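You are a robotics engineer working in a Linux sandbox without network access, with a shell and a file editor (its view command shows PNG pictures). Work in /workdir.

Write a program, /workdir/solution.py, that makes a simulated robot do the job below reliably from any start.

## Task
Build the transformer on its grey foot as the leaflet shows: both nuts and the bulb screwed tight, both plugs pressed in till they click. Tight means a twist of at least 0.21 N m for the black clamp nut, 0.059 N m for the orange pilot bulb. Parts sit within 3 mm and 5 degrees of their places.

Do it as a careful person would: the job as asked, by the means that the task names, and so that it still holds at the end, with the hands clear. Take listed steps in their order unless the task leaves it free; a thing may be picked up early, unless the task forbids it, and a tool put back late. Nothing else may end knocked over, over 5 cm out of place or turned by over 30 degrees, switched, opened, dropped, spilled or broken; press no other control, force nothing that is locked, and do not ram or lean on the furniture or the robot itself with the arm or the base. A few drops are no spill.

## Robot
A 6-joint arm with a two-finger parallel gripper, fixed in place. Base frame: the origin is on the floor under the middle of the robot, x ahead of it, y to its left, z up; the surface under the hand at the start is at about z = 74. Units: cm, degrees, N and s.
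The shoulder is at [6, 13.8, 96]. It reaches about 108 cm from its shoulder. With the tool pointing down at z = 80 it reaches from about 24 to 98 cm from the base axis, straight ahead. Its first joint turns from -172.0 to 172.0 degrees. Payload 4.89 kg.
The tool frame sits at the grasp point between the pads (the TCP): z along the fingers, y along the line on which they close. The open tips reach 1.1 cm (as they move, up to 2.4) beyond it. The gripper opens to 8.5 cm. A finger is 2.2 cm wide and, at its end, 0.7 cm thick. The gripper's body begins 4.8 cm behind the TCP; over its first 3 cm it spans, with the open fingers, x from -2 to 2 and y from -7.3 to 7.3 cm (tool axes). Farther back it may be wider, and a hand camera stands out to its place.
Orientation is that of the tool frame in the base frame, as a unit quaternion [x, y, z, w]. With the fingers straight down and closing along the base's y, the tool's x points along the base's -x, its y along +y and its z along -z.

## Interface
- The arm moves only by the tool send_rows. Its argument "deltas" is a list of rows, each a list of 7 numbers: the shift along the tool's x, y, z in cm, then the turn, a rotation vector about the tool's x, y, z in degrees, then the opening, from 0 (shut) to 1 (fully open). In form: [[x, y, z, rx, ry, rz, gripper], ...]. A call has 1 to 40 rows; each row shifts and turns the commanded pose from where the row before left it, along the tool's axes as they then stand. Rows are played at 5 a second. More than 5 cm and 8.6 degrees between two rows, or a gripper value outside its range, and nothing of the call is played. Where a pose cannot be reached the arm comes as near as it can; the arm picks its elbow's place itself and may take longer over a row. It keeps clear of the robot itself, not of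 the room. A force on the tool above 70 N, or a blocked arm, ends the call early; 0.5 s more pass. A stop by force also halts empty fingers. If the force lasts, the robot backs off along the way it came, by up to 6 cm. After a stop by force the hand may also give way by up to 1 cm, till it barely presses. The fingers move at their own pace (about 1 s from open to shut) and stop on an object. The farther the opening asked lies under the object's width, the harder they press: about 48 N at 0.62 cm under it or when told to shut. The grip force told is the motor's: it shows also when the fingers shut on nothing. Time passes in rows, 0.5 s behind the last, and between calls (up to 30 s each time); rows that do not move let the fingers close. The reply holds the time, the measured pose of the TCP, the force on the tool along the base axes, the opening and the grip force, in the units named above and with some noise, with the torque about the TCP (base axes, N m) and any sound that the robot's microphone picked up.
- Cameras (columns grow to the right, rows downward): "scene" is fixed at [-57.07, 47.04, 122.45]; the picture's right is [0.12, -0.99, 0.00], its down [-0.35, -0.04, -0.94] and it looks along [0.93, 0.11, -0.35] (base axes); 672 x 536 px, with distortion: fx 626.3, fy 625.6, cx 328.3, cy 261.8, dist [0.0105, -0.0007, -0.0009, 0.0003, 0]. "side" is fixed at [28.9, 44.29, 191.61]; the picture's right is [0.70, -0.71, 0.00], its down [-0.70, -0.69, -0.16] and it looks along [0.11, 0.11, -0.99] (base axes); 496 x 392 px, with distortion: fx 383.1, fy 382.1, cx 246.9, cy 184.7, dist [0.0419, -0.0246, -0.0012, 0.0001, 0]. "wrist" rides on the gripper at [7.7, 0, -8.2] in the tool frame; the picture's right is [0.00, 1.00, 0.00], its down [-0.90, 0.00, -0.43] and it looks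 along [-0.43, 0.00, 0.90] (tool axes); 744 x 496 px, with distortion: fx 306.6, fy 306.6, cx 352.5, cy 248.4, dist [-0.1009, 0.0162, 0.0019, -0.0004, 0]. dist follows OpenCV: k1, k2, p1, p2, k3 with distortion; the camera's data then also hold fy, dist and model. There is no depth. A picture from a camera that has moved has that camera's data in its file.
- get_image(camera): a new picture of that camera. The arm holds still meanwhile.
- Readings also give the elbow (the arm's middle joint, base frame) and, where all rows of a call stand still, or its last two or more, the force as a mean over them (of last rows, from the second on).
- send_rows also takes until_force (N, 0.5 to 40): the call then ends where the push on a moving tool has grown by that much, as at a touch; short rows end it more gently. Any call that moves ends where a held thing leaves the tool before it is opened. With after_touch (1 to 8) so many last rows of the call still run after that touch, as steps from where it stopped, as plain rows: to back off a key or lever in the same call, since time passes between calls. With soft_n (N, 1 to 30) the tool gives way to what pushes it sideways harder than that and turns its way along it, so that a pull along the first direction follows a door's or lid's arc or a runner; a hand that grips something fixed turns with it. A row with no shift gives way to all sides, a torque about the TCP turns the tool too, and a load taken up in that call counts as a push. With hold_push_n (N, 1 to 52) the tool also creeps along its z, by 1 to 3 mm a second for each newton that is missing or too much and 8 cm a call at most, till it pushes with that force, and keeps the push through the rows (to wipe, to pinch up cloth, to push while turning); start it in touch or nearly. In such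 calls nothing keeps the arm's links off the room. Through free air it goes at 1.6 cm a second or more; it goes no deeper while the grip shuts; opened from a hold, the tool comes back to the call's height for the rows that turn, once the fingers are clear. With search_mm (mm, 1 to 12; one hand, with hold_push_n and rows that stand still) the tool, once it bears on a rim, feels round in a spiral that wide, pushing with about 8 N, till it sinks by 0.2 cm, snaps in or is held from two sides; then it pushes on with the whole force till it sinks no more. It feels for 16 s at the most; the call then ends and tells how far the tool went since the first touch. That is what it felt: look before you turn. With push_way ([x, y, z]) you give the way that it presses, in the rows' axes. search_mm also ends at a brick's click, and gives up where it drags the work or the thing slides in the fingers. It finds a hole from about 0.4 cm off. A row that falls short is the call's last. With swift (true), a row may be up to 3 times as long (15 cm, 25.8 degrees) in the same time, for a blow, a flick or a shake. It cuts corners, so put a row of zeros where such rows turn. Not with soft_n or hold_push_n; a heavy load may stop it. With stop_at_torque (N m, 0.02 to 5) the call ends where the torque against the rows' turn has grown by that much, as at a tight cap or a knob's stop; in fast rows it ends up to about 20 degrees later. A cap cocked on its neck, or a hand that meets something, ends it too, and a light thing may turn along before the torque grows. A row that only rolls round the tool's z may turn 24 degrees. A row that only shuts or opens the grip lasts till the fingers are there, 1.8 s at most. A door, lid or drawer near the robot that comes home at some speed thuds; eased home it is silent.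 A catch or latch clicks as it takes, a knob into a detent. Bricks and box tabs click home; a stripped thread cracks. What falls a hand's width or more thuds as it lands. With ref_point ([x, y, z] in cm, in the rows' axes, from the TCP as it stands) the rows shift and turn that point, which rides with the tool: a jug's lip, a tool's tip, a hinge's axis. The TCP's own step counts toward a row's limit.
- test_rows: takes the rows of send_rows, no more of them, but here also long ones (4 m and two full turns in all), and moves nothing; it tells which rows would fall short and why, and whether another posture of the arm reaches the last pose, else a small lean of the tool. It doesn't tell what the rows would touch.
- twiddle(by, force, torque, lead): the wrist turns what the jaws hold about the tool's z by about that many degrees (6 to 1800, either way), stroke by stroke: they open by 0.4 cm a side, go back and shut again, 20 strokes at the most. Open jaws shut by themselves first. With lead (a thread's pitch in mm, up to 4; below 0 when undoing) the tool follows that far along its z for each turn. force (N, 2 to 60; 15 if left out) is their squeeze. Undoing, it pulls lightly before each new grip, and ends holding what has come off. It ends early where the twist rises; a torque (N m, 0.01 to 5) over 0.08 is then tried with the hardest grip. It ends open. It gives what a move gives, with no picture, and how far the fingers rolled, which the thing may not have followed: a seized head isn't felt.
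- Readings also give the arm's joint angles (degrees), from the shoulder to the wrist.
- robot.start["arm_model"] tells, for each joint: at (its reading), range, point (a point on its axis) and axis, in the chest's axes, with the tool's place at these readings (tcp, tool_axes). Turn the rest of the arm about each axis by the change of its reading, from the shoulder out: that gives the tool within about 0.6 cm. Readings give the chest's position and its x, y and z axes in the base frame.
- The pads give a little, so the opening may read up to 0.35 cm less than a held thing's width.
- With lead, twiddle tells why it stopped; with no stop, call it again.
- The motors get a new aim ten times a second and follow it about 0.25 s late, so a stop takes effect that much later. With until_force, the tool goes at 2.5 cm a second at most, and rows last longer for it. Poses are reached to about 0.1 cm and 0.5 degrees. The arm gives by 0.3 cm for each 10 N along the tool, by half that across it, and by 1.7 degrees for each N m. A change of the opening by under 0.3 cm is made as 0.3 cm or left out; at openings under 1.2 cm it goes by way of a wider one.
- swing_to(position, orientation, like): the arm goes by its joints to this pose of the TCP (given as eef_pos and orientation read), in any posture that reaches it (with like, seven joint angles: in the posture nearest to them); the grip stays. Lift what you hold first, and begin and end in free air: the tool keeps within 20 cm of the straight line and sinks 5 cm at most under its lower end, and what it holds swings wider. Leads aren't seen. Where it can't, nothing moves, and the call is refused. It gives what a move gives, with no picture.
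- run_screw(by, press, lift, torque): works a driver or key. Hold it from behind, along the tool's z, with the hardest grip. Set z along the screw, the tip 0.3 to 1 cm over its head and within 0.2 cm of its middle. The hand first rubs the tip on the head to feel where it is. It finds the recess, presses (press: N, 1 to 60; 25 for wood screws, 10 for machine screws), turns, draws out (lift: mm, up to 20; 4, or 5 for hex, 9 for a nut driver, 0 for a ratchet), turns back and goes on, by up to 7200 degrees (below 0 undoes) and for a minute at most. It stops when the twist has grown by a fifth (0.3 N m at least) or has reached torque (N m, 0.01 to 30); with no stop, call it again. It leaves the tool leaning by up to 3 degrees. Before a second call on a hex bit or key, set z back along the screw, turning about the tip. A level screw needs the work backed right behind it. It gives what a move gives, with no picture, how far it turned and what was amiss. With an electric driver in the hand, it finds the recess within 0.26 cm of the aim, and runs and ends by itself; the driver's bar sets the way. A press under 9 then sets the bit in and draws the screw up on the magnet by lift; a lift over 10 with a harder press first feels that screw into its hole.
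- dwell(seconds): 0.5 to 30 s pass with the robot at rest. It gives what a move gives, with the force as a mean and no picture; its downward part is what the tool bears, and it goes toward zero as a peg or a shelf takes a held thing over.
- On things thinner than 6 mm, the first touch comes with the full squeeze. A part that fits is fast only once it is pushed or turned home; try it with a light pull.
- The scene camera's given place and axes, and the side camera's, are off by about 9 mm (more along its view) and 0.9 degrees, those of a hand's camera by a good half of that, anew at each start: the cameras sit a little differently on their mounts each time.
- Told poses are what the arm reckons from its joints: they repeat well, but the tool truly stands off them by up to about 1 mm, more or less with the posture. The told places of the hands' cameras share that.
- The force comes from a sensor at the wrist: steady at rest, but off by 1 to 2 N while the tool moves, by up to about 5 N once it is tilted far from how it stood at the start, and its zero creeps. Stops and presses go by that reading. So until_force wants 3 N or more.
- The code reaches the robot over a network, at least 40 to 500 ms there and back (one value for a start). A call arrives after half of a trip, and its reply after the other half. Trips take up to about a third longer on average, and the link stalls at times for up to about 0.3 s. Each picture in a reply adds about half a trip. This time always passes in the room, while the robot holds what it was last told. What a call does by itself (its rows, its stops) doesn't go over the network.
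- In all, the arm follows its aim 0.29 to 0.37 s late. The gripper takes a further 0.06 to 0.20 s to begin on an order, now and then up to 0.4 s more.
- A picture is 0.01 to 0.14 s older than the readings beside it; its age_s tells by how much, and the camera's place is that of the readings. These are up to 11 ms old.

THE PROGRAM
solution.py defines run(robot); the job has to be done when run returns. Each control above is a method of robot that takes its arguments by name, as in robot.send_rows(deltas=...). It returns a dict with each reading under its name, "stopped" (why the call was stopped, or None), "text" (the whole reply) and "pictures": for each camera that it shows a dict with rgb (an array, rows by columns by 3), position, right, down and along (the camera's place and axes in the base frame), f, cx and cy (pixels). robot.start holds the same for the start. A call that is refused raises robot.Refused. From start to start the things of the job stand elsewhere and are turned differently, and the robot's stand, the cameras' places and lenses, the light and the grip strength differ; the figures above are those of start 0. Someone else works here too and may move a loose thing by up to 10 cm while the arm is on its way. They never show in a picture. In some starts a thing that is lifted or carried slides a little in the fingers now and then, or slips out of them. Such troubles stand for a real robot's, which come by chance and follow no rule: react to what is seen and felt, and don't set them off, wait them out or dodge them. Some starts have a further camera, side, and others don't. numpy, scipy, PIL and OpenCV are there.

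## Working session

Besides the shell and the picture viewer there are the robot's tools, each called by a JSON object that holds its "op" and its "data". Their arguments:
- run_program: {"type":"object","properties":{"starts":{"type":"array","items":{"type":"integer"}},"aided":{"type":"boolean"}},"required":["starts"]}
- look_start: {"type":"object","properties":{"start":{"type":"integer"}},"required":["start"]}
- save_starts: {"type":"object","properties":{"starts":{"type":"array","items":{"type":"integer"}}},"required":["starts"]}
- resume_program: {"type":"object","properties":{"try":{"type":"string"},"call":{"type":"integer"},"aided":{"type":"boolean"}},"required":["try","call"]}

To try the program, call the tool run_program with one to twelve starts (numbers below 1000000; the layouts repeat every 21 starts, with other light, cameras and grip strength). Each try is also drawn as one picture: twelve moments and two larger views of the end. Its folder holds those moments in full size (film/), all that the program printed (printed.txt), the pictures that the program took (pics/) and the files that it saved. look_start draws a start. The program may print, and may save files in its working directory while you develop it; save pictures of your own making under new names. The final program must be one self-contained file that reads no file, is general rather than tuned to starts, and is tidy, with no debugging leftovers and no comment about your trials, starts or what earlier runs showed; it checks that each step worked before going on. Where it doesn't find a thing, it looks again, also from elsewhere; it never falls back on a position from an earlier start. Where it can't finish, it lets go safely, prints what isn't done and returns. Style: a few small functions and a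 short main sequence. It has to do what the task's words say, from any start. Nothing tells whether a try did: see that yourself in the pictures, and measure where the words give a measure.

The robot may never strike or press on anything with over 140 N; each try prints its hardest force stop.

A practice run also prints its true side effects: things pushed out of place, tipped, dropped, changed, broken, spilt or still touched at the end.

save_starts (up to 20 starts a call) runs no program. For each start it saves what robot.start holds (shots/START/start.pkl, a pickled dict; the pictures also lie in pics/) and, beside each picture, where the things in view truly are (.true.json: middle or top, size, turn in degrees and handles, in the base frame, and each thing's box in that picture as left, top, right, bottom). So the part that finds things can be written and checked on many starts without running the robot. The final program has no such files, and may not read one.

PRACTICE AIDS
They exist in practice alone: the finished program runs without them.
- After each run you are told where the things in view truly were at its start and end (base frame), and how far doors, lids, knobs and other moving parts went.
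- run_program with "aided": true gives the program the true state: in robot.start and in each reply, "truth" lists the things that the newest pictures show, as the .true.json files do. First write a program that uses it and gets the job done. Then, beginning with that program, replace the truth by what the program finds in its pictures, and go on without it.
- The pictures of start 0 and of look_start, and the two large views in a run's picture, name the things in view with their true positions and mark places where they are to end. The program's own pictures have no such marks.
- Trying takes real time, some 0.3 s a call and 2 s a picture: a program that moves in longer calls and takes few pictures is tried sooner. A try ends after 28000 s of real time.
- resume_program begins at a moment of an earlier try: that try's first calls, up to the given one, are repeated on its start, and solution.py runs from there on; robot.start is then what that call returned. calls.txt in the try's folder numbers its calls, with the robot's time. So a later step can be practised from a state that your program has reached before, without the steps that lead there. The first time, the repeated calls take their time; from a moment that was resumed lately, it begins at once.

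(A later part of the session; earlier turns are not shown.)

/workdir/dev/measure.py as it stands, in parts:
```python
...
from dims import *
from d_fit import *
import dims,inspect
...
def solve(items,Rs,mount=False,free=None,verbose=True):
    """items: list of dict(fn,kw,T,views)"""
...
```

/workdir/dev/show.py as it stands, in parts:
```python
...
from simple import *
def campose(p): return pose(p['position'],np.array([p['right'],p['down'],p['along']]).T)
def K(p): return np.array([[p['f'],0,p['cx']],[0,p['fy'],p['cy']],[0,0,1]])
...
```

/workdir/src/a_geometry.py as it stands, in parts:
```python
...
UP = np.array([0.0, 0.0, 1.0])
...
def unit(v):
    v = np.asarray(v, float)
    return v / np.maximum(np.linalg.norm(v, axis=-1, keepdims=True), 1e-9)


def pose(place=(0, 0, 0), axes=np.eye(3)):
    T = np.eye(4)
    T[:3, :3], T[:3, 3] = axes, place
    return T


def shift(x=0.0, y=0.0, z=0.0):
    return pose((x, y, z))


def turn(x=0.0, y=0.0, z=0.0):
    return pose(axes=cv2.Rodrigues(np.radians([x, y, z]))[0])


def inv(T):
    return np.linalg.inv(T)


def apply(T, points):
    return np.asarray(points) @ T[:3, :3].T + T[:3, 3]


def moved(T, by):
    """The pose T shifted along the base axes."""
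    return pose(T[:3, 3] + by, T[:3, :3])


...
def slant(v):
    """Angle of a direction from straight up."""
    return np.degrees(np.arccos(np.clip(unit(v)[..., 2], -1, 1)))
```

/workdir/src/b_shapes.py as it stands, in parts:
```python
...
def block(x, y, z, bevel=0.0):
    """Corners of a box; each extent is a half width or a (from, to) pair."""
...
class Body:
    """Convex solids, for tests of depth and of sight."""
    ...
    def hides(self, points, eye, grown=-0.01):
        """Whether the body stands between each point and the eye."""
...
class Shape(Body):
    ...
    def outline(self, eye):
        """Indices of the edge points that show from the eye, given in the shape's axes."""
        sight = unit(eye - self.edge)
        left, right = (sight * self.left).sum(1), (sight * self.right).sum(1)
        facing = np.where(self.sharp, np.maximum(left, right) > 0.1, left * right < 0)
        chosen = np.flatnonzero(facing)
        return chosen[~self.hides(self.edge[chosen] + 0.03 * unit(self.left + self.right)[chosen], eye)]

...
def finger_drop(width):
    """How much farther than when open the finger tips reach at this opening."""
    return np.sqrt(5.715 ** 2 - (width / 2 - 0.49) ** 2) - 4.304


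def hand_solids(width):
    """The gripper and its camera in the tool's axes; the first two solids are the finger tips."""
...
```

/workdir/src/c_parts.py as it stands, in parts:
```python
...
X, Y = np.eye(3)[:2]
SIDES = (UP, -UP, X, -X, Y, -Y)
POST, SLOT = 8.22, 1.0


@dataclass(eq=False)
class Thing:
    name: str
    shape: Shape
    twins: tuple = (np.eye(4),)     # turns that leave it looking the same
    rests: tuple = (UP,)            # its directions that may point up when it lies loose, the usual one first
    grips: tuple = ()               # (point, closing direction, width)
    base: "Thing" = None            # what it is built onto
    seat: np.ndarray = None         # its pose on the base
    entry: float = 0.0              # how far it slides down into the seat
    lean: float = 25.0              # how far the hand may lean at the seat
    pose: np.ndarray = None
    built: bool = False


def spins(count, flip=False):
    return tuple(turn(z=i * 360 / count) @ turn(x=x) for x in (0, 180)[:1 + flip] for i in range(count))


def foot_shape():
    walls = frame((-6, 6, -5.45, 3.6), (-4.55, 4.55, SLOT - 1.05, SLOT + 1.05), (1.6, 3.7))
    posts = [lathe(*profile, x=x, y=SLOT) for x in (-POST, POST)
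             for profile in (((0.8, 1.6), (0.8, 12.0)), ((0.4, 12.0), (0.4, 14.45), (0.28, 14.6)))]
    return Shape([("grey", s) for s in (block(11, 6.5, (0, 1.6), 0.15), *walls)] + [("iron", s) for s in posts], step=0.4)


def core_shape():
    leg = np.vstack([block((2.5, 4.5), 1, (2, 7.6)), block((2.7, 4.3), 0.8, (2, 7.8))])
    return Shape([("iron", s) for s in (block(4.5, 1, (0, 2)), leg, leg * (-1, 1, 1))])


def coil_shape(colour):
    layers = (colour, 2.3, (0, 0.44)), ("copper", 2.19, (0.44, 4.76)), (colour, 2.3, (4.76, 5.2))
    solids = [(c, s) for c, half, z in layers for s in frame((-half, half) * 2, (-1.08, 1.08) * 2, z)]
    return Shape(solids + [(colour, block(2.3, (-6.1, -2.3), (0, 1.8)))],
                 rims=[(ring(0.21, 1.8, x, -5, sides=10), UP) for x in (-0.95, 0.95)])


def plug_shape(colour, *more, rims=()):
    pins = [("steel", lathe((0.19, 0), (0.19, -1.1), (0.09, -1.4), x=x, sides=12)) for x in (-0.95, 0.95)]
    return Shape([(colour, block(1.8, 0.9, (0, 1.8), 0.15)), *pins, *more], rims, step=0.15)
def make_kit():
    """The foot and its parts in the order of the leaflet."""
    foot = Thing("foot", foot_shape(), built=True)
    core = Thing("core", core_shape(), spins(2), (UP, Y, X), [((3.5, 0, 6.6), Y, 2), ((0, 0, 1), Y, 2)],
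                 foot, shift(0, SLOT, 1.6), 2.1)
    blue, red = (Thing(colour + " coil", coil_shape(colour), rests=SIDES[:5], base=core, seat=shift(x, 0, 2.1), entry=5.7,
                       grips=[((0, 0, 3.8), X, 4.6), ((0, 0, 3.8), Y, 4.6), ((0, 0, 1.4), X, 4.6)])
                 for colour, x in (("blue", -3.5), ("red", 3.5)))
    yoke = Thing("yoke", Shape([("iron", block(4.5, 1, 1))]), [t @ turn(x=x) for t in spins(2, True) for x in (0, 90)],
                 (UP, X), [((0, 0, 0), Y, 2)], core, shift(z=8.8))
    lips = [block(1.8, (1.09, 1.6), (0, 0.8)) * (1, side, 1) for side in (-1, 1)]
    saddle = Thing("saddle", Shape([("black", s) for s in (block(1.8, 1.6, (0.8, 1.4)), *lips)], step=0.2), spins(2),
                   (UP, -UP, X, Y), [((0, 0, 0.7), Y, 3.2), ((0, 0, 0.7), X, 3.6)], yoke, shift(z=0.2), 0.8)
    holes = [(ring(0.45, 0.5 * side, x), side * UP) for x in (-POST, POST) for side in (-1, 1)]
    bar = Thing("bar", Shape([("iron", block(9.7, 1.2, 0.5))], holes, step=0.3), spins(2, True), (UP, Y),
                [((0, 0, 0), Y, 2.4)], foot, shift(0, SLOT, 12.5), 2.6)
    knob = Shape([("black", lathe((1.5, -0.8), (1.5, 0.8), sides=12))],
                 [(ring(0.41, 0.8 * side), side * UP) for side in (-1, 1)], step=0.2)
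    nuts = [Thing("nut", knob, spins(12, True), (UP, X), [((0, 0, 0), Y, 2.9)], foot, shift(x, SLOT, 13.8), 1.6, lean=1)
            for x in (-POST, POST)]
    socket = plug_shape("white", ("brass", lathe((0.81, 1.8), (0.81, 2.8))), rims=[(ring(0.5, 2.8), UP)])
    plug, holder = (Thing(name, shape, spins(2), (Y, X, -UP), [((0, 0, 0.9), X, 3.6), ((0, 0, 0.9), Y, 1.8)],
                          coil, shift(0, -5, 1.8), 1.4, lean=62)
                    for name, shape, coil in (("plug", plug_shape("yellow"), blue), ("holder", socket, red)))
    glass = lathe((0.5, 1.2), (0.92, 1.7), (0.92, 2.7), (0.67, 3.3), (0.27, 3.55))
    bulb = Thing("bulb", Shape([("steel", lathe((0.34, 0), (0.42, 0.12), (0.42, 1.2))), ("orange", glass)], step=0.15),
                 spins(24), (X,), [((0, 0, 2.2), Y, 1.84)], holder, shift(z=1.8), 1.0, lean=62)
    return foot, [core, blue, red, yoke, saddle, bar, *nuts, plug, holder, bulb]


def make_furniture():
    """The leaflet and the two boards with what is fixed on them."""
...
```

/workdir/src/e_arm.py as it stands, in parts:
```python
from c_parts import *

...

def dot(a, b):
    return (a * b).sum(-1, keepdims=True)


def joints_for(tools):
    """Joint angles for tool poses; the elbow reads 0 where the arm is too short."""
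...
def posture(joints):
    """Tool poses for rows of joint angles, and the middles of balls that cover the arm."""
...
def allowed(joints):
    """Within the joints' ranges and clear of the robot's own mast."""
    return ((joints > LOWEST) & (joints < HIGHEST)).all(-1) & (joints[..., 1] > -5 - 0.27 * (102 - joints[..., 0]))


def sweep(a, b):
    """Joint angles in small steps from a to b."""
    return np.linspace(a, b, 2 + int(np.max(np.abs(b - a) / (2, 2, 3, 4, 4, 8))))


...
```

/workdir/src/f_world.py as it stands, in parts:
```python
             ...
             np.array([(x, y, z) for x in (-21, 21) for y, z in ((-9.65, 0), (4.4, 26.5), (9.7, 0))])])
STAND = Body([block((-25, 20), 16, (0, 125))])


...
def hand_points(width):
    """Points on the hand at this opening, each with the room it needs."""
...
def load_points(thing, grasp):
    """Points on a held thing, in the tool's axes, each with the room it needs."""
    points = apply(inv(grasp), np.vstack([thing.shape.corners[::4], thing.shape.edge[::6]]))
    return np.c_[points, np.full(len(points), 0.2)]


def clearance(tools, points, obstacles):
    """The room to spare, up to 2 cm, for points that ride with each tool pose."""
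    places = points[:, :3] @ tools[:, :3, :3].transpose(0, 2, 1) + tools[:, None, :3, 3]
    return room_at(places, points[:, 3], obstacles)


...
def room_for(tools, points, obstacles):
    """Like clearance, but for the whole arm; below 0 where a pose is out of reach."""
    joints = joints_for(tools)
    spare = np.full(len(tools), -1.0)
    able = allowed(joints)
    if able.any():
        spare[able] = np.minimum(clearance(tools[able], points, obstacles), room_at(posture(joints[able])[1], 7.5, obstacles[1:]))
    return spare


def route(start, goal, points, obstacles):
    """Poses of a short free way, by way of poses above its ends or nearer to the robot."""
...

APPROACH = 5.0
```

```bash
cd /workdir; mv src/d_fit.py dev/d_fit.py; cat > src/d_fit.py <<'E'
from c_parts import *

# ---------------------------------------------------------------- pictures, and poses fitted to their edges

MOUNT = shift(7.7, 0, -8.2) @ turn(y=-25.5) @ turn(z=90)


@lru_cache(None)
def hand_body(width):
    return Body(hand_solids(width)[:9])


def sample(image, at, how=cv2.INTER_LINEAR):
    """The image's values at rows of pixel places; 0 outside."""
    return cv2.remap(image, at.astype(np.float32), None, how)


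class View:
    """A picture freed of its distortion."""

    def __init__(self, picture, tool, width, fix=np.eye(4)):
        axes = Rotation.from_matrix(np.array([picture[a] for a in ("right", "down", "along")]).T).as_matrix()
        self.pose = pose(picture["position"], axes) @ fix
        self.tool, self.hand = tool, (hand_body(round(width, 1)), tool)
        rows, columns = picture["rgb"].shape[:2]
        self.f, self.centre = picture["f"], np.array([picture["cx"] + 40, picture["cy"] + 20])
        lens = np.array([[self.f, 0, picture["cx"]], [0, picture.get("fy", self.f), picture["cy"]], [0, 0, 1]])
        ideal = np.array([[self.f, 0, self.centre[0]], [0, self.f, self.centre[1]], [0, 0, 1]])
        x, y = cv2.initUndistortRectifyMap(lens, np.array(picture.get("dist", np.zeros(5)), float), None, ideal,
                                           (columns + 80, rows + 40), cv2.CV_32FC1)
        self.rgb = cv2.remap(np.ascontiguousarray(picture["rgb"]), x, y, cv2.INTER_CUBIC, borderMode=cv2.BORDER_REPLICATE)
        self.valid = np.uint8((x > 2) & (x < columns - 3) & (y > 2) & (y < rows - 3))
        smooth = cv2.GaussianBlur(np.sqrt(self.rgb + np.float32(8)), (0, 0), 0.7)
        self.dx, self.dy = cv2.Sobel(smooth, -1, 1, 0, scale=1 / 8), cv2.Sobel(smooth, -1, 0, 1, scale=1 / 8)

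    @property
    def eye(self):
        return self.pose[:3, 3]

    def pixels(self, points):
        seen = (points - self.eye) @ self.pose[:3, :3]
        return seen[..., :2] / np.maximum(seen[..., 2:], 1e-3) * self.f + self.centre

    def shows(self, points, blockers=()):
        """Which points lie in the picture with nothing in front of them."""
        shown = sample(self.valid, self.pixels(points)[None], cv2.INTER_NEAREST)[0] > 0
        for (body, T), grown in ((self.hand, 0.12), *((blocker, -0.02) for blocker in blockers)):
            if shown.any():
                shown[shown] = ~body.hides(apply(inv(T), points[shown]), apply(inv(T), self.eye), grown)
        return shown

    def nearest_edges(self, at, normals, reach):
        """How far along each normal an edge lies, in pixels, and how distinct it is."""
        steps = np.arange(-reach - 0.5, reach + 0.6, 0.5)
        line = at[:, None] + steps[:, None] * normals[:, None]
        sideways = normals[:, None, ::-1] * (1, -1)
        slope = sum(sample(self.dx, line + k * sideways) * normals[:, None, :1]
                    + sample(self.dy, line + k * sideways) * normals[:, None, 1:] for k in (-1, 0, 1))
        slope = np.linalg.norm(slope / 3, axis=2)
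        before, here, after = slope[:, :-2], slope[:, 1:-1], slope[:, 2:]
        merit = np.where((here >= before) & (here > after), np.sqrt(here) * np.exp(-0.5 * (steps[1:-1] / reach) ** 2), 0)
        best = np.arange(len(at)), merit.argmax(1)
        offset = steps[1:-1][best[1]] + 0.25 * (before - after)[best] / np.minimum((before - 2 * here + after)[best], -1e-6)
        return np.where(merit[best] > 0, [offset, np.clip((here[best] - 0.06) / 0.2, 0, 1)], 0)


def edge_terms(shape, T, view, reach, blockers):
    """A shape's visible edge points, how their misses change as they move, the misses, and their weights."""
    chosen = shape.outline(apply(inv(T), view.eye))
    chosen = chosen[view.shows(apply(T, shape.edge[chosen]), blockers)] if len(chosen) else chosen
    if not len(chosen):
        return np.zeros((0, 3)), np.zeros((0, 3)), np.zeros(0), np.zeros(0)
    points = apply(T, shape.edge[chosen])
    at = view.pixels(points)
    normals = unit(view.pixels(points + 0.01 * shape.along[chosen] @ T[:3, :3].T) - at)[:, ::-1] * (1, -1)
    slopes = np.stack([dot(view.pixels(points + 0.01 * axis) - at, normals)[:, 0] / 0.01 for axis in np.eye(3)], 1)
    return points, slopes, *view.nearest_edges(at, normals, reach)


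def leverage(points, slopes, T):
    """How the misses change as the points shift along and turn about the axes of T."""
    return np.c_[slopes @ T[:3, :3], np.radians(np.cross(points - T[:3, 3], slopes)) @ T[:3, :3]]


def nudge(x):
    return shift(*x[:3]) @ turn(*x[3:])


def fit(shape, guess, views, spread, blockers=(), reaches=(5, 3, 2, 1.5), axes=np.eye(3), slack=np.full(6, 1e-6)):
    """Draws a pose onto the edges in the views.

    spread tells how far it may stray from the guess along and about the axes, slack how far the camera may
    be off its place. Gives the pose, the share of its edges that were found, and the camera's correction.
    """
    pivot, x = pose(apply(guess, shape.middle), axes), np.zeros(12)
    stiffness = np.r_[spread, slack] ** -2.0
    T, cameras = guess, [view.pose for view in views]
    for reach in reaches:
        terms = [edge_terms(shape, T, view, reach, blockers) for view in views]
        J = np.vstack([np.c_[leverage(points, slopes, pivot), -leverage(points, slopes, view.pose)]
                       for (points, slopes, _, _), view in zip(terms, views)])
        misses, weights = (np.concatenate([term[i] for term in terms]) for i in (2, 3))
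        step = np.zeros(12)
        for _ in range(6):
            trust = weights / (1 + ((misses - J @ step) / (0.25 * reach + 0.1)) ** 2)
            step = np.linalg.solve(J.T * trust @ J + np.diag(stiffness), J.T @ (trust * misses) - stiffness * x)
        x += step
        T = pivot @ nudge(x[:6]) @ inv(pivot) @ guess
        for view, camera in zip(views, cameras):
            view.pose = camera @ nudge(x[6:])
    return T, (weights * (np.abs(misses - J @ step) < 1)).sum() / (len(weights) + 5), nudge(x[6:])
E
python - <<'E'
p='/workdir/src/e_arm.py'; s=open(p).read()
s=s.replace("from c_parts import *","from d_fit import *").replace('''def dot(a, b):
    return (a * b).sum(-1, keepdims=True)


''','')
open(p,'w').write(s)
p='/workdir/src/a_geometry.py'; s=open(p).read()
s=s.replace('''def pose(place''','''def dot(a, b):
    return (a * b).sum(-1, keepdims=True)


def pose(place''')
open(p,'w').write(s)
p='/workdir/src/c_parts.py'; s=open(p).read()
s=s.replace("rests=SIDES[:5]","rests=(UP, X, -X, -Y, -UP)").replace("SIDES = (UP, -UP, X, -X, Y, -Y)\n","").replace("(UP, -UP, X, Y), [((0, 0, 0.7)","(UP, X, Y, -UP), [((0, 0, 0.7)")
open(p,'w').write(s)

p='/workdir/src/f_world.py'; s=open(p).read()
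s=s[:s.index("@dataclass\nclass Grasp")]
s=s.replace("STAND = Body([block((-25, 20), 16, (0, 125))])\n","APPROACH = 5.0\n").replace("obstacles[1:]","obstacles")
s+='''@dataclass(eq=False)
class Grasp:
    pose: np.ndarray        # of the tool, in the thing's axes
    width: float
    opening: float
    cost: float


@lru_cache(None)
def grasps(thing):
    """All ways to hold a thing: from any side of a grip, deep or shallow, the fingers opened wide or barely."""
    bites = (1.1, 0, 0), (0.7, 0, 0.1), (0.55, 0.55, 0.6), (0.55, -0.55, 0.6), (0.35, 0, 0.7), (0, 0, 1.5)
    found = []
    for (point, closing, width), angle, side in itertools.product(thing.grips, range(0, 360, 15), (1, -1)):
        axes = np.c_[np.cross(side * closing, UP), side * closing, UP] @ turn(y=angle)[:3, :3]
        for (bite, aside, cost), (spare, risk) in itertools.product(bites, ((1.6, 0), (0.7, 1))):
            tool = pose(point, axes) @ shift(aside, 0, bite - 1.1 - 0.94 * finger_drop(width))
            torque = abs(point[0] - thing.shape.middle[0]) / 10
            found.append(Grasp(tool, width, width + spare, cost + risk + torque))
    return found


def holds(grasp, places, lean):
    """(cost, index) of the places at which the arm reaches a thing by this grasp, leaning no more than that."""
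    tools = places @ grasp.pose
    leans = slant(-tools[:, :3, 2])
    if leans.min() > lean:
        return []
    joints = joints_for(tools)
    costs = (leans / 45) ** 2 + (joints[:, 5] / 250) ** 2 + (slant(tools[:, :3, 1]) - 90) ** 2 / 400 + 8 / joints[:, 2].clip(1)
    return [(costs[i], i) for i in np.flatnonzero((leans <= lean) & allowed(joints))]


def plans(thing, goals, lean, obstacles):
    """Ways to take a thing from where it lies to one of the goals, best first: (grasp, its pose, goal)."""
    places = np.array([T @ twin for T in (thing.pose, *goals) for twin in thing.twins])
    count = len(thing.twins)

    @lru_cache(None)
    def free(grasp, i):
        tool = places[i] @ grasp.pose
        carrying = np.array([tool, moved(tool, UP * (APPROACH / 2 + thing.entry * (i >= count)))])
        nearing = np.array([tool @ shift(z=-back) for back in (0, 2, APPROACH)])
        return (room_for(carrying, hand_points(grasp.width), obstacles).min() >= 0
                and room_for(nearing, hand_points(grasp.opening), [*obstacles, (thing.shape, places[i])]).min() >= 0)

    choices = []
    for grasp in grasps(thing):
        picks = holds(grasp, places[:count], 62)
        puts = picks and holds(grasp, places[count:], lean)
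        choices += [(grasp.cost + a + 2 * b, grasp, i, count + j) for a, i in picks for b, j in puts]
    for _, grasp, i, j in sorted(choices, key=lambda choice: choice[0]):
        if free(grasp, i) and free(grasp, j):
            yield grasp, places[i], places[j]


def resting(thing, up, spot, yaw):
    """The pose of a thing that lies on a spot with this direction of it up."""
    T = turn(z=yaw) @ pose(axes=Rotation.align_vectors([UP], [up])[0].as_matrix())
    middle, lowest = apply(T, thing.shape.middle), apply(T, thing.shape.corners)[:, 2].min()
    return moved(T, spot - np.r_[middle[:2], lowest])
'''
open(p,'w').write(s)
E
mkdir -p /workdir/dev; cat > dev/world.py <<'E'
import sys,json,pickle; sys.path.insert(0,'/workdir/src')
from f_world import *
np.set_printoptions(precision=2,suppress=True,linewidth=200)
NAMES={'foot':'transformer foot','core':'iron core','blue coil':'blue coil','red coil':'red coil','yoke':'iron yoke','saddle':'rubber saddle','bar':'clamp bar','nut':'black clamp nut','plug':'yellow link plug','holder':'white bulb holder','bulb':'orange pilot bulb','leaflet':'transformer leaflet'}
def truth(s):
    T={}
    for s_ in (s%21,s%21+21,s%21+42):
      for c in ['scene','side','wrist']:
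        try: d=json.load(open(f'/workdir/shots/{s_}/pics/000_{c}.true.json'))
        except Exception: continue
        for t in d['things']: T[(t['name'],tuple(t['centre']))]=t
    return list(T.values())
def rough(thing,t):
    R=turn(z=t['yaw'])
    if t['tilt']>55: R=R@(turn(y=-90) if thing.name=='bulb' else turn(x=90))
    m=thing.shape.middle if thing.name!='leaflet' else np.array([0,0,13.25])
    return moved(R,np.array(t['centre'])-apply(R,m))
E
export OMP_NUM_THREADS=1; python - <<'E'
import sys; sys.path.insert(0,'/workdir/dev')
from world import *
for s in range(21):
    T=truth(s); print(s,[(t['name'][:18],t['centre'][:2],t['yaw']) for t in T if any(k in t['name'] for k in('board','leaflet','foot'))])
E
```

```text
0 [('transformer foot', [42.7, 56.8], -53.0), ('right transformer ', [64.4, 27.1], -32.0), ('left transformer p', [18.6, 76.6], -33.0)]
1 [('transformer foot', [64.6, -7.0], 104.0), ('left transformer p', [62.4, 28.3], -75.0), ('transformer leafle', [88.1, -8.0], -90.0), ('right transformer ', [59.9, -42.5], -77.0)]
2 [('transformer foot', [73.4, 28.5], -32.0), ('left transformer p', [44.7, 46.9], -44.0)]
3 [('transformer foot', [37.0, 57.7], 111.0), ('left transformer p', [6.9, 57.5], 18.0)]
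4 [('transformer foot', [48.0, 57.8], 0.0)]
5 [('transformer foot', [71.9, 18.0], 74.0), ('right transformer ', [66.6, -19.6], -82.0)]
6 [('transformer foot', [40.1, 60.5], -3.0), ('left transformer p', [6.3, 59.2], 10.0)]
7 [('transformer foot', [42.0, 58.8], 84.0), ('left transformer p', [2.8, 53.9], -2.0)]
8 [('transformer foot', [64.4, -10.8], -93.0), ('right transformer ', [59.2, -43.8], -75.0)]
9 [('transformer foot', [63.3, -7.0], -69.0), ('right transformer ', [60.6, -36.8], -82.0)]
10 [('transformer foot', [63.2, -7.6], -63.0)]
11 [('transformer foot', [35.8, 57.5], -68.0), ('left transformer p', [2.5, 57.6], -1.0)]
12 [('transformer foot', [48.2, 58.0], -3.0)]
13 [('transformer foot', [59.6, 45.5], -126.0), ('left transformer p', [33.7, 63.9], -45.0), ('transformer leafle', [73.3, 65.6], -45.0)]
14 [('transformer foot', [63.0, 1.3], -95.0), ('right transformer ', [62.8, -30.1], -78.0)]
15 [('transformer foot', [68.0, 8.2], -87.0), ('right transformer ', [69.0, -29.6], -95.0)]
16 [('transformer foot', [41.8, 58.9], -14.0)]
17 [('transformer foot', [33.2, 58.6], 99.0), ('left transformer p', [4.1, 56.9], 9.0), ('transformer leafle', [38.0, 83.1], 0.0)]
18 [('transformer foot', [70.4, 11.0], -176.0), ('left transformer p', [62.9, 41.3], -59.0), ('transformer leafle', [93.1, 7.0], -90.0)]
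19 [('transformer foot', [52.9, -50.1], -135.0), ('right transformer ', [30.1, -72.6], -127.0)]
20 [('transformer foot', [58.7, -44.4], -23.0), ('right transformer ', [33.8, -68.5], -134.0)]
```

```bash
cd /workdir; cat >> dev/world.py <<'E'
def setup(T):
    foot,parts=make_kit(); F=make_furniture(); used=set()
    for th in [foot,*parts,*F]:
        name=NAMES.get(th.name) or ('left' if th is F[1] else 'right')+' transformer parts board'
        for t in T:
            if t['name']==name and (name,tuple(t['centre'])) not in used:
                used.add((name,tuple(t['centre']))); th.pose=rough(th,t); break
    return foot,parts,F
E
cat > dev/plantest.py <<'E'
import sys,time; sys.path.insert(0,'/workdir/dev')
from world import *
for s in map(int,sys.argv[1:]):
    foot,parts,F=setup(truth(s)); print('==',s,foot.pose[:3,3])
    def obstacles(*skip): return [(ROOM,F[0].pose)]+[(t.shape,t.pose) for t in [foot,*parts,*F[1:]] if t.pose is not None and t not in skip]
    here=pose((45,15,104))@turn(y=180)
    for p in parts:
        goal=p.base.pose@p.seat; t=time.time()
        if p.pose is None: print(p.name,'unknown'); p.pose=goal; continue
        plan=next(plans(p,[goal],p.lean,obstacles(p)),None); t1=time.time()-t
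        if plan is None: print(p.name,'NO PLAN %.1f'%t1,p.pose[:3,3])
        else:
            g,a,b=plan; A,B=a@g.pose,b@g.pose
            r1=route(here,A@shift(z=-5),hand_points(g.opening),obstacles())
            r2=route(moved(A,UP*2.5),moved(B,UP*(p.entry+1.5)),np.vstack([hand_points(g.width),load_points(p,g.pose)]),obstacles(p))
            here=B@shift(z=-5)
            print(p.name.ljust(10),'cost %.1f'%g.cost,'lean %.0f %.0f'%(slant(-A[:3,2]),slant(-B[:3,2])),g.pose[:3,3],g.opening,joints_for(A),joints_for(B),r1 and len(r1),r2 and len(r2),'%.1f %.1f'%(t1,time.time()-t))
        p.pose=goal
E
export OMP_NUM_THREADS=1; python dev/plantest.py 1 13 18 17
```

```text
== 1 [64.6 -7.  74. ]
core       cost 0.3 lean 0 0 [3.5 0.  7.9] 3.6 [  4.73  50.3   65.47 115.77  90.   -11.27] [-17.44  23.73 110.22 133.94  90.    58.56] None None 0.1 1.9
blue coil  cost 0.0 lean 0 0 [0.   0.   4.85] 6.199999999999999 [  4.66  27.78 111.38 139.15  90.   -57.34] [-23.29  27.32 106.23 133.55  90.    52.71] 19 24 0.1 0.5
red coil   cost 0.0 lean 0 0 [-0.    0.    4.85] 6.199999999999999 [-44.8   27.26 112.29 139.55  90.   -17.8 ] [ -17.44   24.69  110.61  135.3    90.   -121.44] 15 24 0.2 0.5
yoke       cost 0.1 lean 0 0 [ 0.   0.  -1.7] 3.6 [  8.97  21.59 127.73 149.32  90.   -88.03] [-20.45  22.54 106.99 129.53  90.    55.55] 18 26 0.1 0.4
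saddle     cost 0.6 lean 0 0 [0.55 0.   2.47] 4.800000000000001 [ 33.52  29.88 115.29 145.17  90.   -79.48] [-20.91  21.91 106.13 128.04  90.    55.09] 30 33 0.2 0.5
bar        cost 0.7 lean 0 0 [ 0.    0.   -2.03] 4.0 [ 14.52  47.63  76.88 124.51  90.    89.52] [-20.45  20.45 105.63 126.08  90.    55.55] 18 20 0.4 0.4
nut        cost 0.1 lean 0 0 [ 0.    0.   -1.65] 4.5 [-63.94  42.12  89.39 131.5   90.    -7.94] [-26.85  23.76  99.06 122.82  90.    49.15] 24 21 0.2 0.3
nut        cost 0.1 lean 0 0 [ 0.    0.   -1.65] 4.5 [-39.41  55.06  63.57 118.64  90.    13.59] [-13.13  16.82 109.16 125.98  90.    62.87] 16 20 0.3 0.3
plug NO PLAN 0.5 [ 71.6  -56.17  74.9 ]
holder NO PLAN 0.5 [ 57.33 -61.06  74.9 ]
bulb NO PLAN 0.4 [ 60.18 -49.92  75.8 ]
== 13 [59.6 45.5 74. ]
core NO PLAN 0.2 [50.6 84.9 74. ]
blue coil  cost 0.0 lean 0 0 [0.   0.   4.85] 6.199999999999999 [ 65.21  37.    94.54 131.54  90.   -25.79] [ 29.81  43.27  77.74 121.01  90.   -24.19] 32 21 0.1 0.2
red coil   cost 0.0 lean 0 0 [0.   0.   4.85] 6.199999999999999 [  12.79   27.04  114.76  141.8    90.   -146.21] [ 27.33  35.54  91.9  127.44  90.   -26.67] 20 24 0.2 0.5
yoke       cost 1.5 lean 0 0 [ 0.   0.  -2.4] 3.6 [ 42.63  27.72 117.05 144.76  90.     3.63] [ 28.63  36.26  83.18 119.44  90.   -25.37] 11 13 0.2 0.3
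saddle     cost 1.5 lean 0 0 [-0.    0.    3.02] 4.800000000000001 [ 59.29  27.11 117.89 144.99  90.    53.29] [ 28.63  35.72  82.74 118.46  90.   -25.37] 16 17 0.3 0.4
bar        cost 0.7 lean 0 0 [ 0.    0.   -2.03] 4.0 [ 53.94  55.23  61.78 117.01  90.   -81.06] [ 28.63  35.14  82.22 117.37  90.   -25.37] 13 14 0.3 0.4
nut        cost 0.0 lean 0 0 [ 0.    0.   -1.25] 4.5 [ 16.66  50.96  72.51 123.47  90.     2.66] [ 31.25  45.42  63.31 108.72  90.   -22.75] 8 9 0.1 0.1
nut        cost 0.6 lean 0 0 [ 0.55  0.   -1.8 ] 4.5 [ 21.69  55.31  64.33 119.64  90.     1.69] [ 25.36  24.31  97.97 122.27  90.     1.36] 8 16 0.2 0.3
plug       cost 0.6 lean 45 45 [0.   0.84 2.51] 5.2 [-17.6   53.48  84.92 148.63  45.93 104.54] [ 47.56  48.29  83.78 138.47 134.64  80.93] 23 39 0.3 0.7
holder NO PLAN 0.1 [84.51 30.8  75.8 ]
bulb       cost 1.5 lean 41 60 [-2.09  0.    3.41] 3.4400000000000004 [ 18.35  75.88  30.18 107.43 131.39 -42.96] [ 35.29  44.1  123.84 227.45  99.76   5.7 ] 26 43 0.2 0.6
== 18 [70.4 11.  74. ]
core       cost 0.3 lean 0 0 [3.5 0.  7.9] 3.6 [ 24.14  28.2  104.23 132.43  90.    75.14] [ -3.39  28.88 101.71 130.6   90.    -7.39] 18 16 0.1 0.2
blue coil NO PLAN 0.1 [94.8  41.17 74.  ]
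red coil   cost 0.0 lean 0 0 [0.   0.   4.85] 6.199999999999999 [ -54.88   31.31  105.67  136.98   90.   -155.88] [ -3.39  29.75 102.09 131.84  90.    -7.39] 26 31 0.2 0.4
yoke       cost 0.1 lean 0 0 [ 0.   0.  -1.7] 3.6 [ 30.03  40.65  91.77 132.42  90.    -5.97] [ -2.99  30.57  94.08 124.65  90.    -6.99] 19 19 0.1 0.2
saddle     cost 0.6 lean 0 0 [-0.55  0.    2.47] 4.800000000000001 [ -0.59  14.51 143.97 158.49  90.   -12.59] [ -3.05  29.2   94.62 123.83  90.    -7.05] 23 27 0.1 0.4
bar        cost 0.7 lean 0 0 [ 0.    0.   -2.03] 4.0 [ 25.92  57.14  57.95 115.09  90.    84.92] [ -2.99  28.78  92.78 121.56  90.    -6.99] 15 17 0.3 0.4
nut        cost 0.0 lean 0 0 [ 0.    0.   -1.25] 4.5 [-39.79  52.66  69.1  121.76  90.    13.21] [ -2.19  38.47  75.67 114.13  90.    -6.19] 19 20 0.1 0.1
nut        cost 0.6 lean 0 0 [ 0.55  0.   -1.8 ] 4.5 [-18.92  35.82 103.35 139.17  90.    -6.92] [ -4.1   17.72 107.63 125.36  90.    -8.1 ] 12 13 0.2 0.3
plug       cost 1.5 lean 45 45 [ 0.   -1.61  2.51] 5.2 [-28.01  65.61  57.59 132.1  134.3   77.36] [ 16.76  48.32  77.56 113.42 133.6  -72.24] 25 30 0.3 0.6
holder NO PLAN 0.2 [ 74.82 -13.97  74.9 ]
bulb       cost 0.0 lean 45 45 [0.93 0.   3.13] 3.4400000000000004 [-25.05  44.72 114.81 185.43 128.18  51.85] [ 11.5   50.41  62.62  74.6  115.5  -28.49] 30 38 0.2 0.9
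== 17 [33.2 58.6 74. ]
core NO PLAN 0.0 [-17.73  56.12  75.  ]
blue coil NO PLAN 0.5 [10.68 85.69 74.  ]
red coil   cost 0.0 lean 0 0 [-0.    0.    4.85] 6.199999999999999 [ 28.96  25.51 117.48 143.    90.   -96.04] [ 55.99  35.37  92.21 127.58  90.   -43.01] 16 16 0.2 0.2
yoke       cost 0.0 lean 0 0 [ 0.   0.  -1.3] 3.6 [ 59.34  15.87 140.36 156.23  90.   -53.66] [ 53.81  29.54  96.51 126.05  90.   -45.19] 19 18 0.1 0.2
saddle     cost 0.6 lean 0 0 [0.55 0.   2.47] 4.800000000000001 [ 86.43  32.33 108.37 140.7   90.   -85.57] [ 54.17  29.    94.96 123.96  90.   -44.83] 17 18 0.2 0.2
bar        cost 0.7 lean 0 0 [ 0.    0.   -2.03] 4.0 [ 81.91  41.06  89.73 130.79  90.    72.91] [ 53.81  27.38  95.01 122.4   90.   -45.19] 15 17 0.4 0.4
nut NO PLAN 0.1 [66.3 84.5 74.8]
nut NO PLAN 0.1 [79.9 72.2 75. ]
plug       cost 0.6 lean 45 45 [ 0.   -0.84  2.51] 5.2 [ 40.99  60.89  56.51  88.2  125.9  133.63] [39.81 50.45 65.94 75.73 68.77 22.87] 23 16 0.3 0.4
holder NO PLAN 0.4 [50.35 56.05 74.9 ]
bulb       cost 0.1 lean 33 60 [1.48 0.   3.06] 3.4400000000000004 [ 37.48  52.61  85.63 167.64  73.77   1.8 ] [34.35 43.89 86.   99.67 35.35 54.47] 26 20 0.3 0.4
```

```bash
cd /workdir; export OMP_NUM_THREADS=1; python - <<'E'
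import sys; sys.path.insert(0,'/workdir/dev')
from world import *
L=pickle.load(open('runs/004_start6/log.pkl','rb'))
print({t['name']:(t['centre'],t.get('yaw'),t.get('size')) for l in L for t in (l['truth'] or [])})
foot,parts,F=setup(truth(1)); p=parts[0]
def obstacles(*skip): return [(ROOM,F[0].pose)]+[(t.shape,t.pose) for t in [foot,*parts,*F[1:]] if t.pose is not None and t not in skip]
g,a,b=next(plans(p,[p.base.pose@p.seat],p.lean,obstacles(p)))
A=a@g.pose
print(apply(inv(F[0].pose),A[:3,3]))
for up in (0,2,5,8,12,16,22,27):
    T=moved(A,UP*up)[None]; print(up,room_for(T,hand_points(g.opening),obstacles()),clearance(T,hand_points(g.opening),obstacles()))
print(room_for((pose((45,15,104))@turn(y=180))[None],hand_points(3.6),obstacles()))
E
```

```text
{'transformer foot': ([40.1, 60.5, 81.3], -3.0, [22.0, 13.0, 14.6]), 'iron core': ([29.6, 42.4, 77.9], -54.0, [9.0, 2.0, 7.8]), 'blue coil': ([-4.0, 40.0, 77.2], -30.0, [4.6, 8.4, 5.2]), 'red coil': ([54.3, 32.2, 76.6], -29.0, [4.6, 8.4, 5.2]), 'iron yoke': ([15.8, 55.4, 75.9], -6.0, [9.0, 2.0, 2.0]), 'rubber saddle': ([17.2, 69.1, 75.2], 80.0, [3.6, 3.2, 1.4]), 'clamp bar': ([4.3, 71.1, 76.2], 10.0, [19.4, 2.4, 1.0]), 'black clamp nut': ([94.2, 54.4, 75.7], 81.0, [3.0, 3.0, 1.6]), 'yellow link plug': ([45.3, 45.9, 74.9], -171.0, [3.6, 1.8, 3.2]), 'white bulb holder': ([70.4, 50.3, 75.8], 98.0, [3.6, 1.8, 4.2]), 'orange pilot bulb': ([56.8, 55.0, 74.9], 153.0, [1.8, 1.8, 3.6]), 'left transformer parts board': ([6.3, 59.2, 74.8], 10.0, [25.0, 32.0, 1.7]), 'transformer leaflet': ([44.1, 81.6, 87.3], 1.0, [42.0, 19.3, 26.5]), 'right transformer parts board': ([79.1, 59.0, 75.2], 26.0, [25.0, 32.0, 2.5]), 'blue t-shirt': ([-31.5, 35.7, 78.4], None, None)}
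[-27.74  -5.46   7.85]
0 [0.35] [0.35]
2 [0.68] [0.68]
5 [1.9] [1.9]
8 [2.] [2.]
12 [2.] [2.]
16 [2.] [2.]
22 [-3.55] [2.]
27 [-8.55] [2.]
[2.]
```

```bash
cd /workdir; export OMP_NUM_THREADS=1; python - <<'E'
import sys; sys.path.insert(0,'/workdir/dev')
from world import *
foot,parts,F=setup(truth(1)); p=parts[0]
def obstacles(*skip): return [(ROOM,F[0].pose)]+[(t.shape,t.pose) for t in [foot,*parts,*F[1:]] if t.pose is not None and t not in skip]
g,a,b=next(plans(p,[p.base.pose@p.seat],p.lean,obstacles(p)))
A=a@g.pose; H=pose((45,15,104))@turn(y=180)
for up in (5,8,15):
    q=sweep(*joints_for(np.array([H,moved(A,UP*up)]))); T,B=posture(q)
    print(up,room_for(T,hand_points(g.opening),obstacles()),clearance(T,hand_points(g.opening),obstacles()))
    print(apply(inv(F[0].pose),B[-1]).T)
E
```

```text
5 [ 2.    2.    2.    2.    2.    1.68  0.29 -1.11 -2.5  -2.97 -2.64 -2.27 -1.85 -1.38 -0.86 -0.3   0.32  0.98  1.68  2.    2.    2.    2.    2.    2.    2.    2.    2.    2.    2.    1.9 ] [2.  2.  2.  2.  2.  2.  2.  2.  2.  2.  2.  2.  2.  2.  2.  2.  2.  2.  2.  2.  2.  2.  2.  2.  2.  2.  2.  2.  2.  2.  1.9]
[[-23.53 -10.58 -11.08 -11.59 -12.09 -12.6  -13.1  -13.61 -20.58 -26.91 -27.74 -27.74]
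 [-52.01 -50.94 -44.84 -38.74 -32.63 -26.53 -20.43 -14.33 -14.91 -15.43  -5.46  -5.46]
 [ 50.74  50.74  48.46  46.18  43.9   41.62  39.34  37.05  37.05  37.05  37.05  40.05]]
8 [ 2.    2.    2.    2.    2.    1.52  0.1  -1.33 -2.75 -3.61 -3.35 -3.04 -2.69 -2.28 -1.83 -1.32 -0.77 -0.17  0.48  1.17  1.91  2.    2.    2.    2.    2.    2.    2.    2.    2.  ] [2. 2. 2. 2. 2. 2. 2. 2. 2. 2. 2. 2. 2. 2. 2. 2. 2. 2. 2. 2. 2. 2. 2. 2. 2. 2. 2. 2. 2. 2.]
[[-23.47 -10.52 -11.03 -11.55 -12.06 -12.58 -13.09 -13.61 -20.58 -26.91 -27.74 -27.74]
 [-52.76 -51.69 -45.46 -39.23 -33.01 -26.78 -20.56 -14.33 -14.91 -15.43  -5.46  -5.46]
 [ 51.53  51.53  49.62  47.7   45.79  43.88  41.97  40.05  40.05  40.05  40.05  43.05]]
15 [ 2.    2.    2.    2.    2.    1.34 -0.12 -1.57 -3.03 -4.48 -5.38 -5.28 -5.14 -4.94 -4.7  -4.4  -4.06 -3.68 -3.24 -2.77 -2.24 -1.68 -1.07 -0.42  0.28  1.01  1.78  2.    2.  ] [2. 2. 2. 2. 2. 2. 2. 2. 2. 2. 2. 2. 2. 2. 2. 2. 2. 2. 2. 2. 2. 2. 2. 2. 2. 2. 2. 2. 2.]
[[-23.37 -10.41 -10.94 -11.48 -12.01 -12.54 -13.07 -13.61 -20.58 -26.91 -27.74 -27.74]
 [-54.05 -52.97 -46.53 -40.09 -33.65 -27.21 -20.77 -14.33 -14.91 -15.43  -5.46  -5.46]
 [ 52.81  52.81  51.85  50.89  49.93  48.97  48.01  47.05  47.05  47.05  47.05  50.05]]
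```

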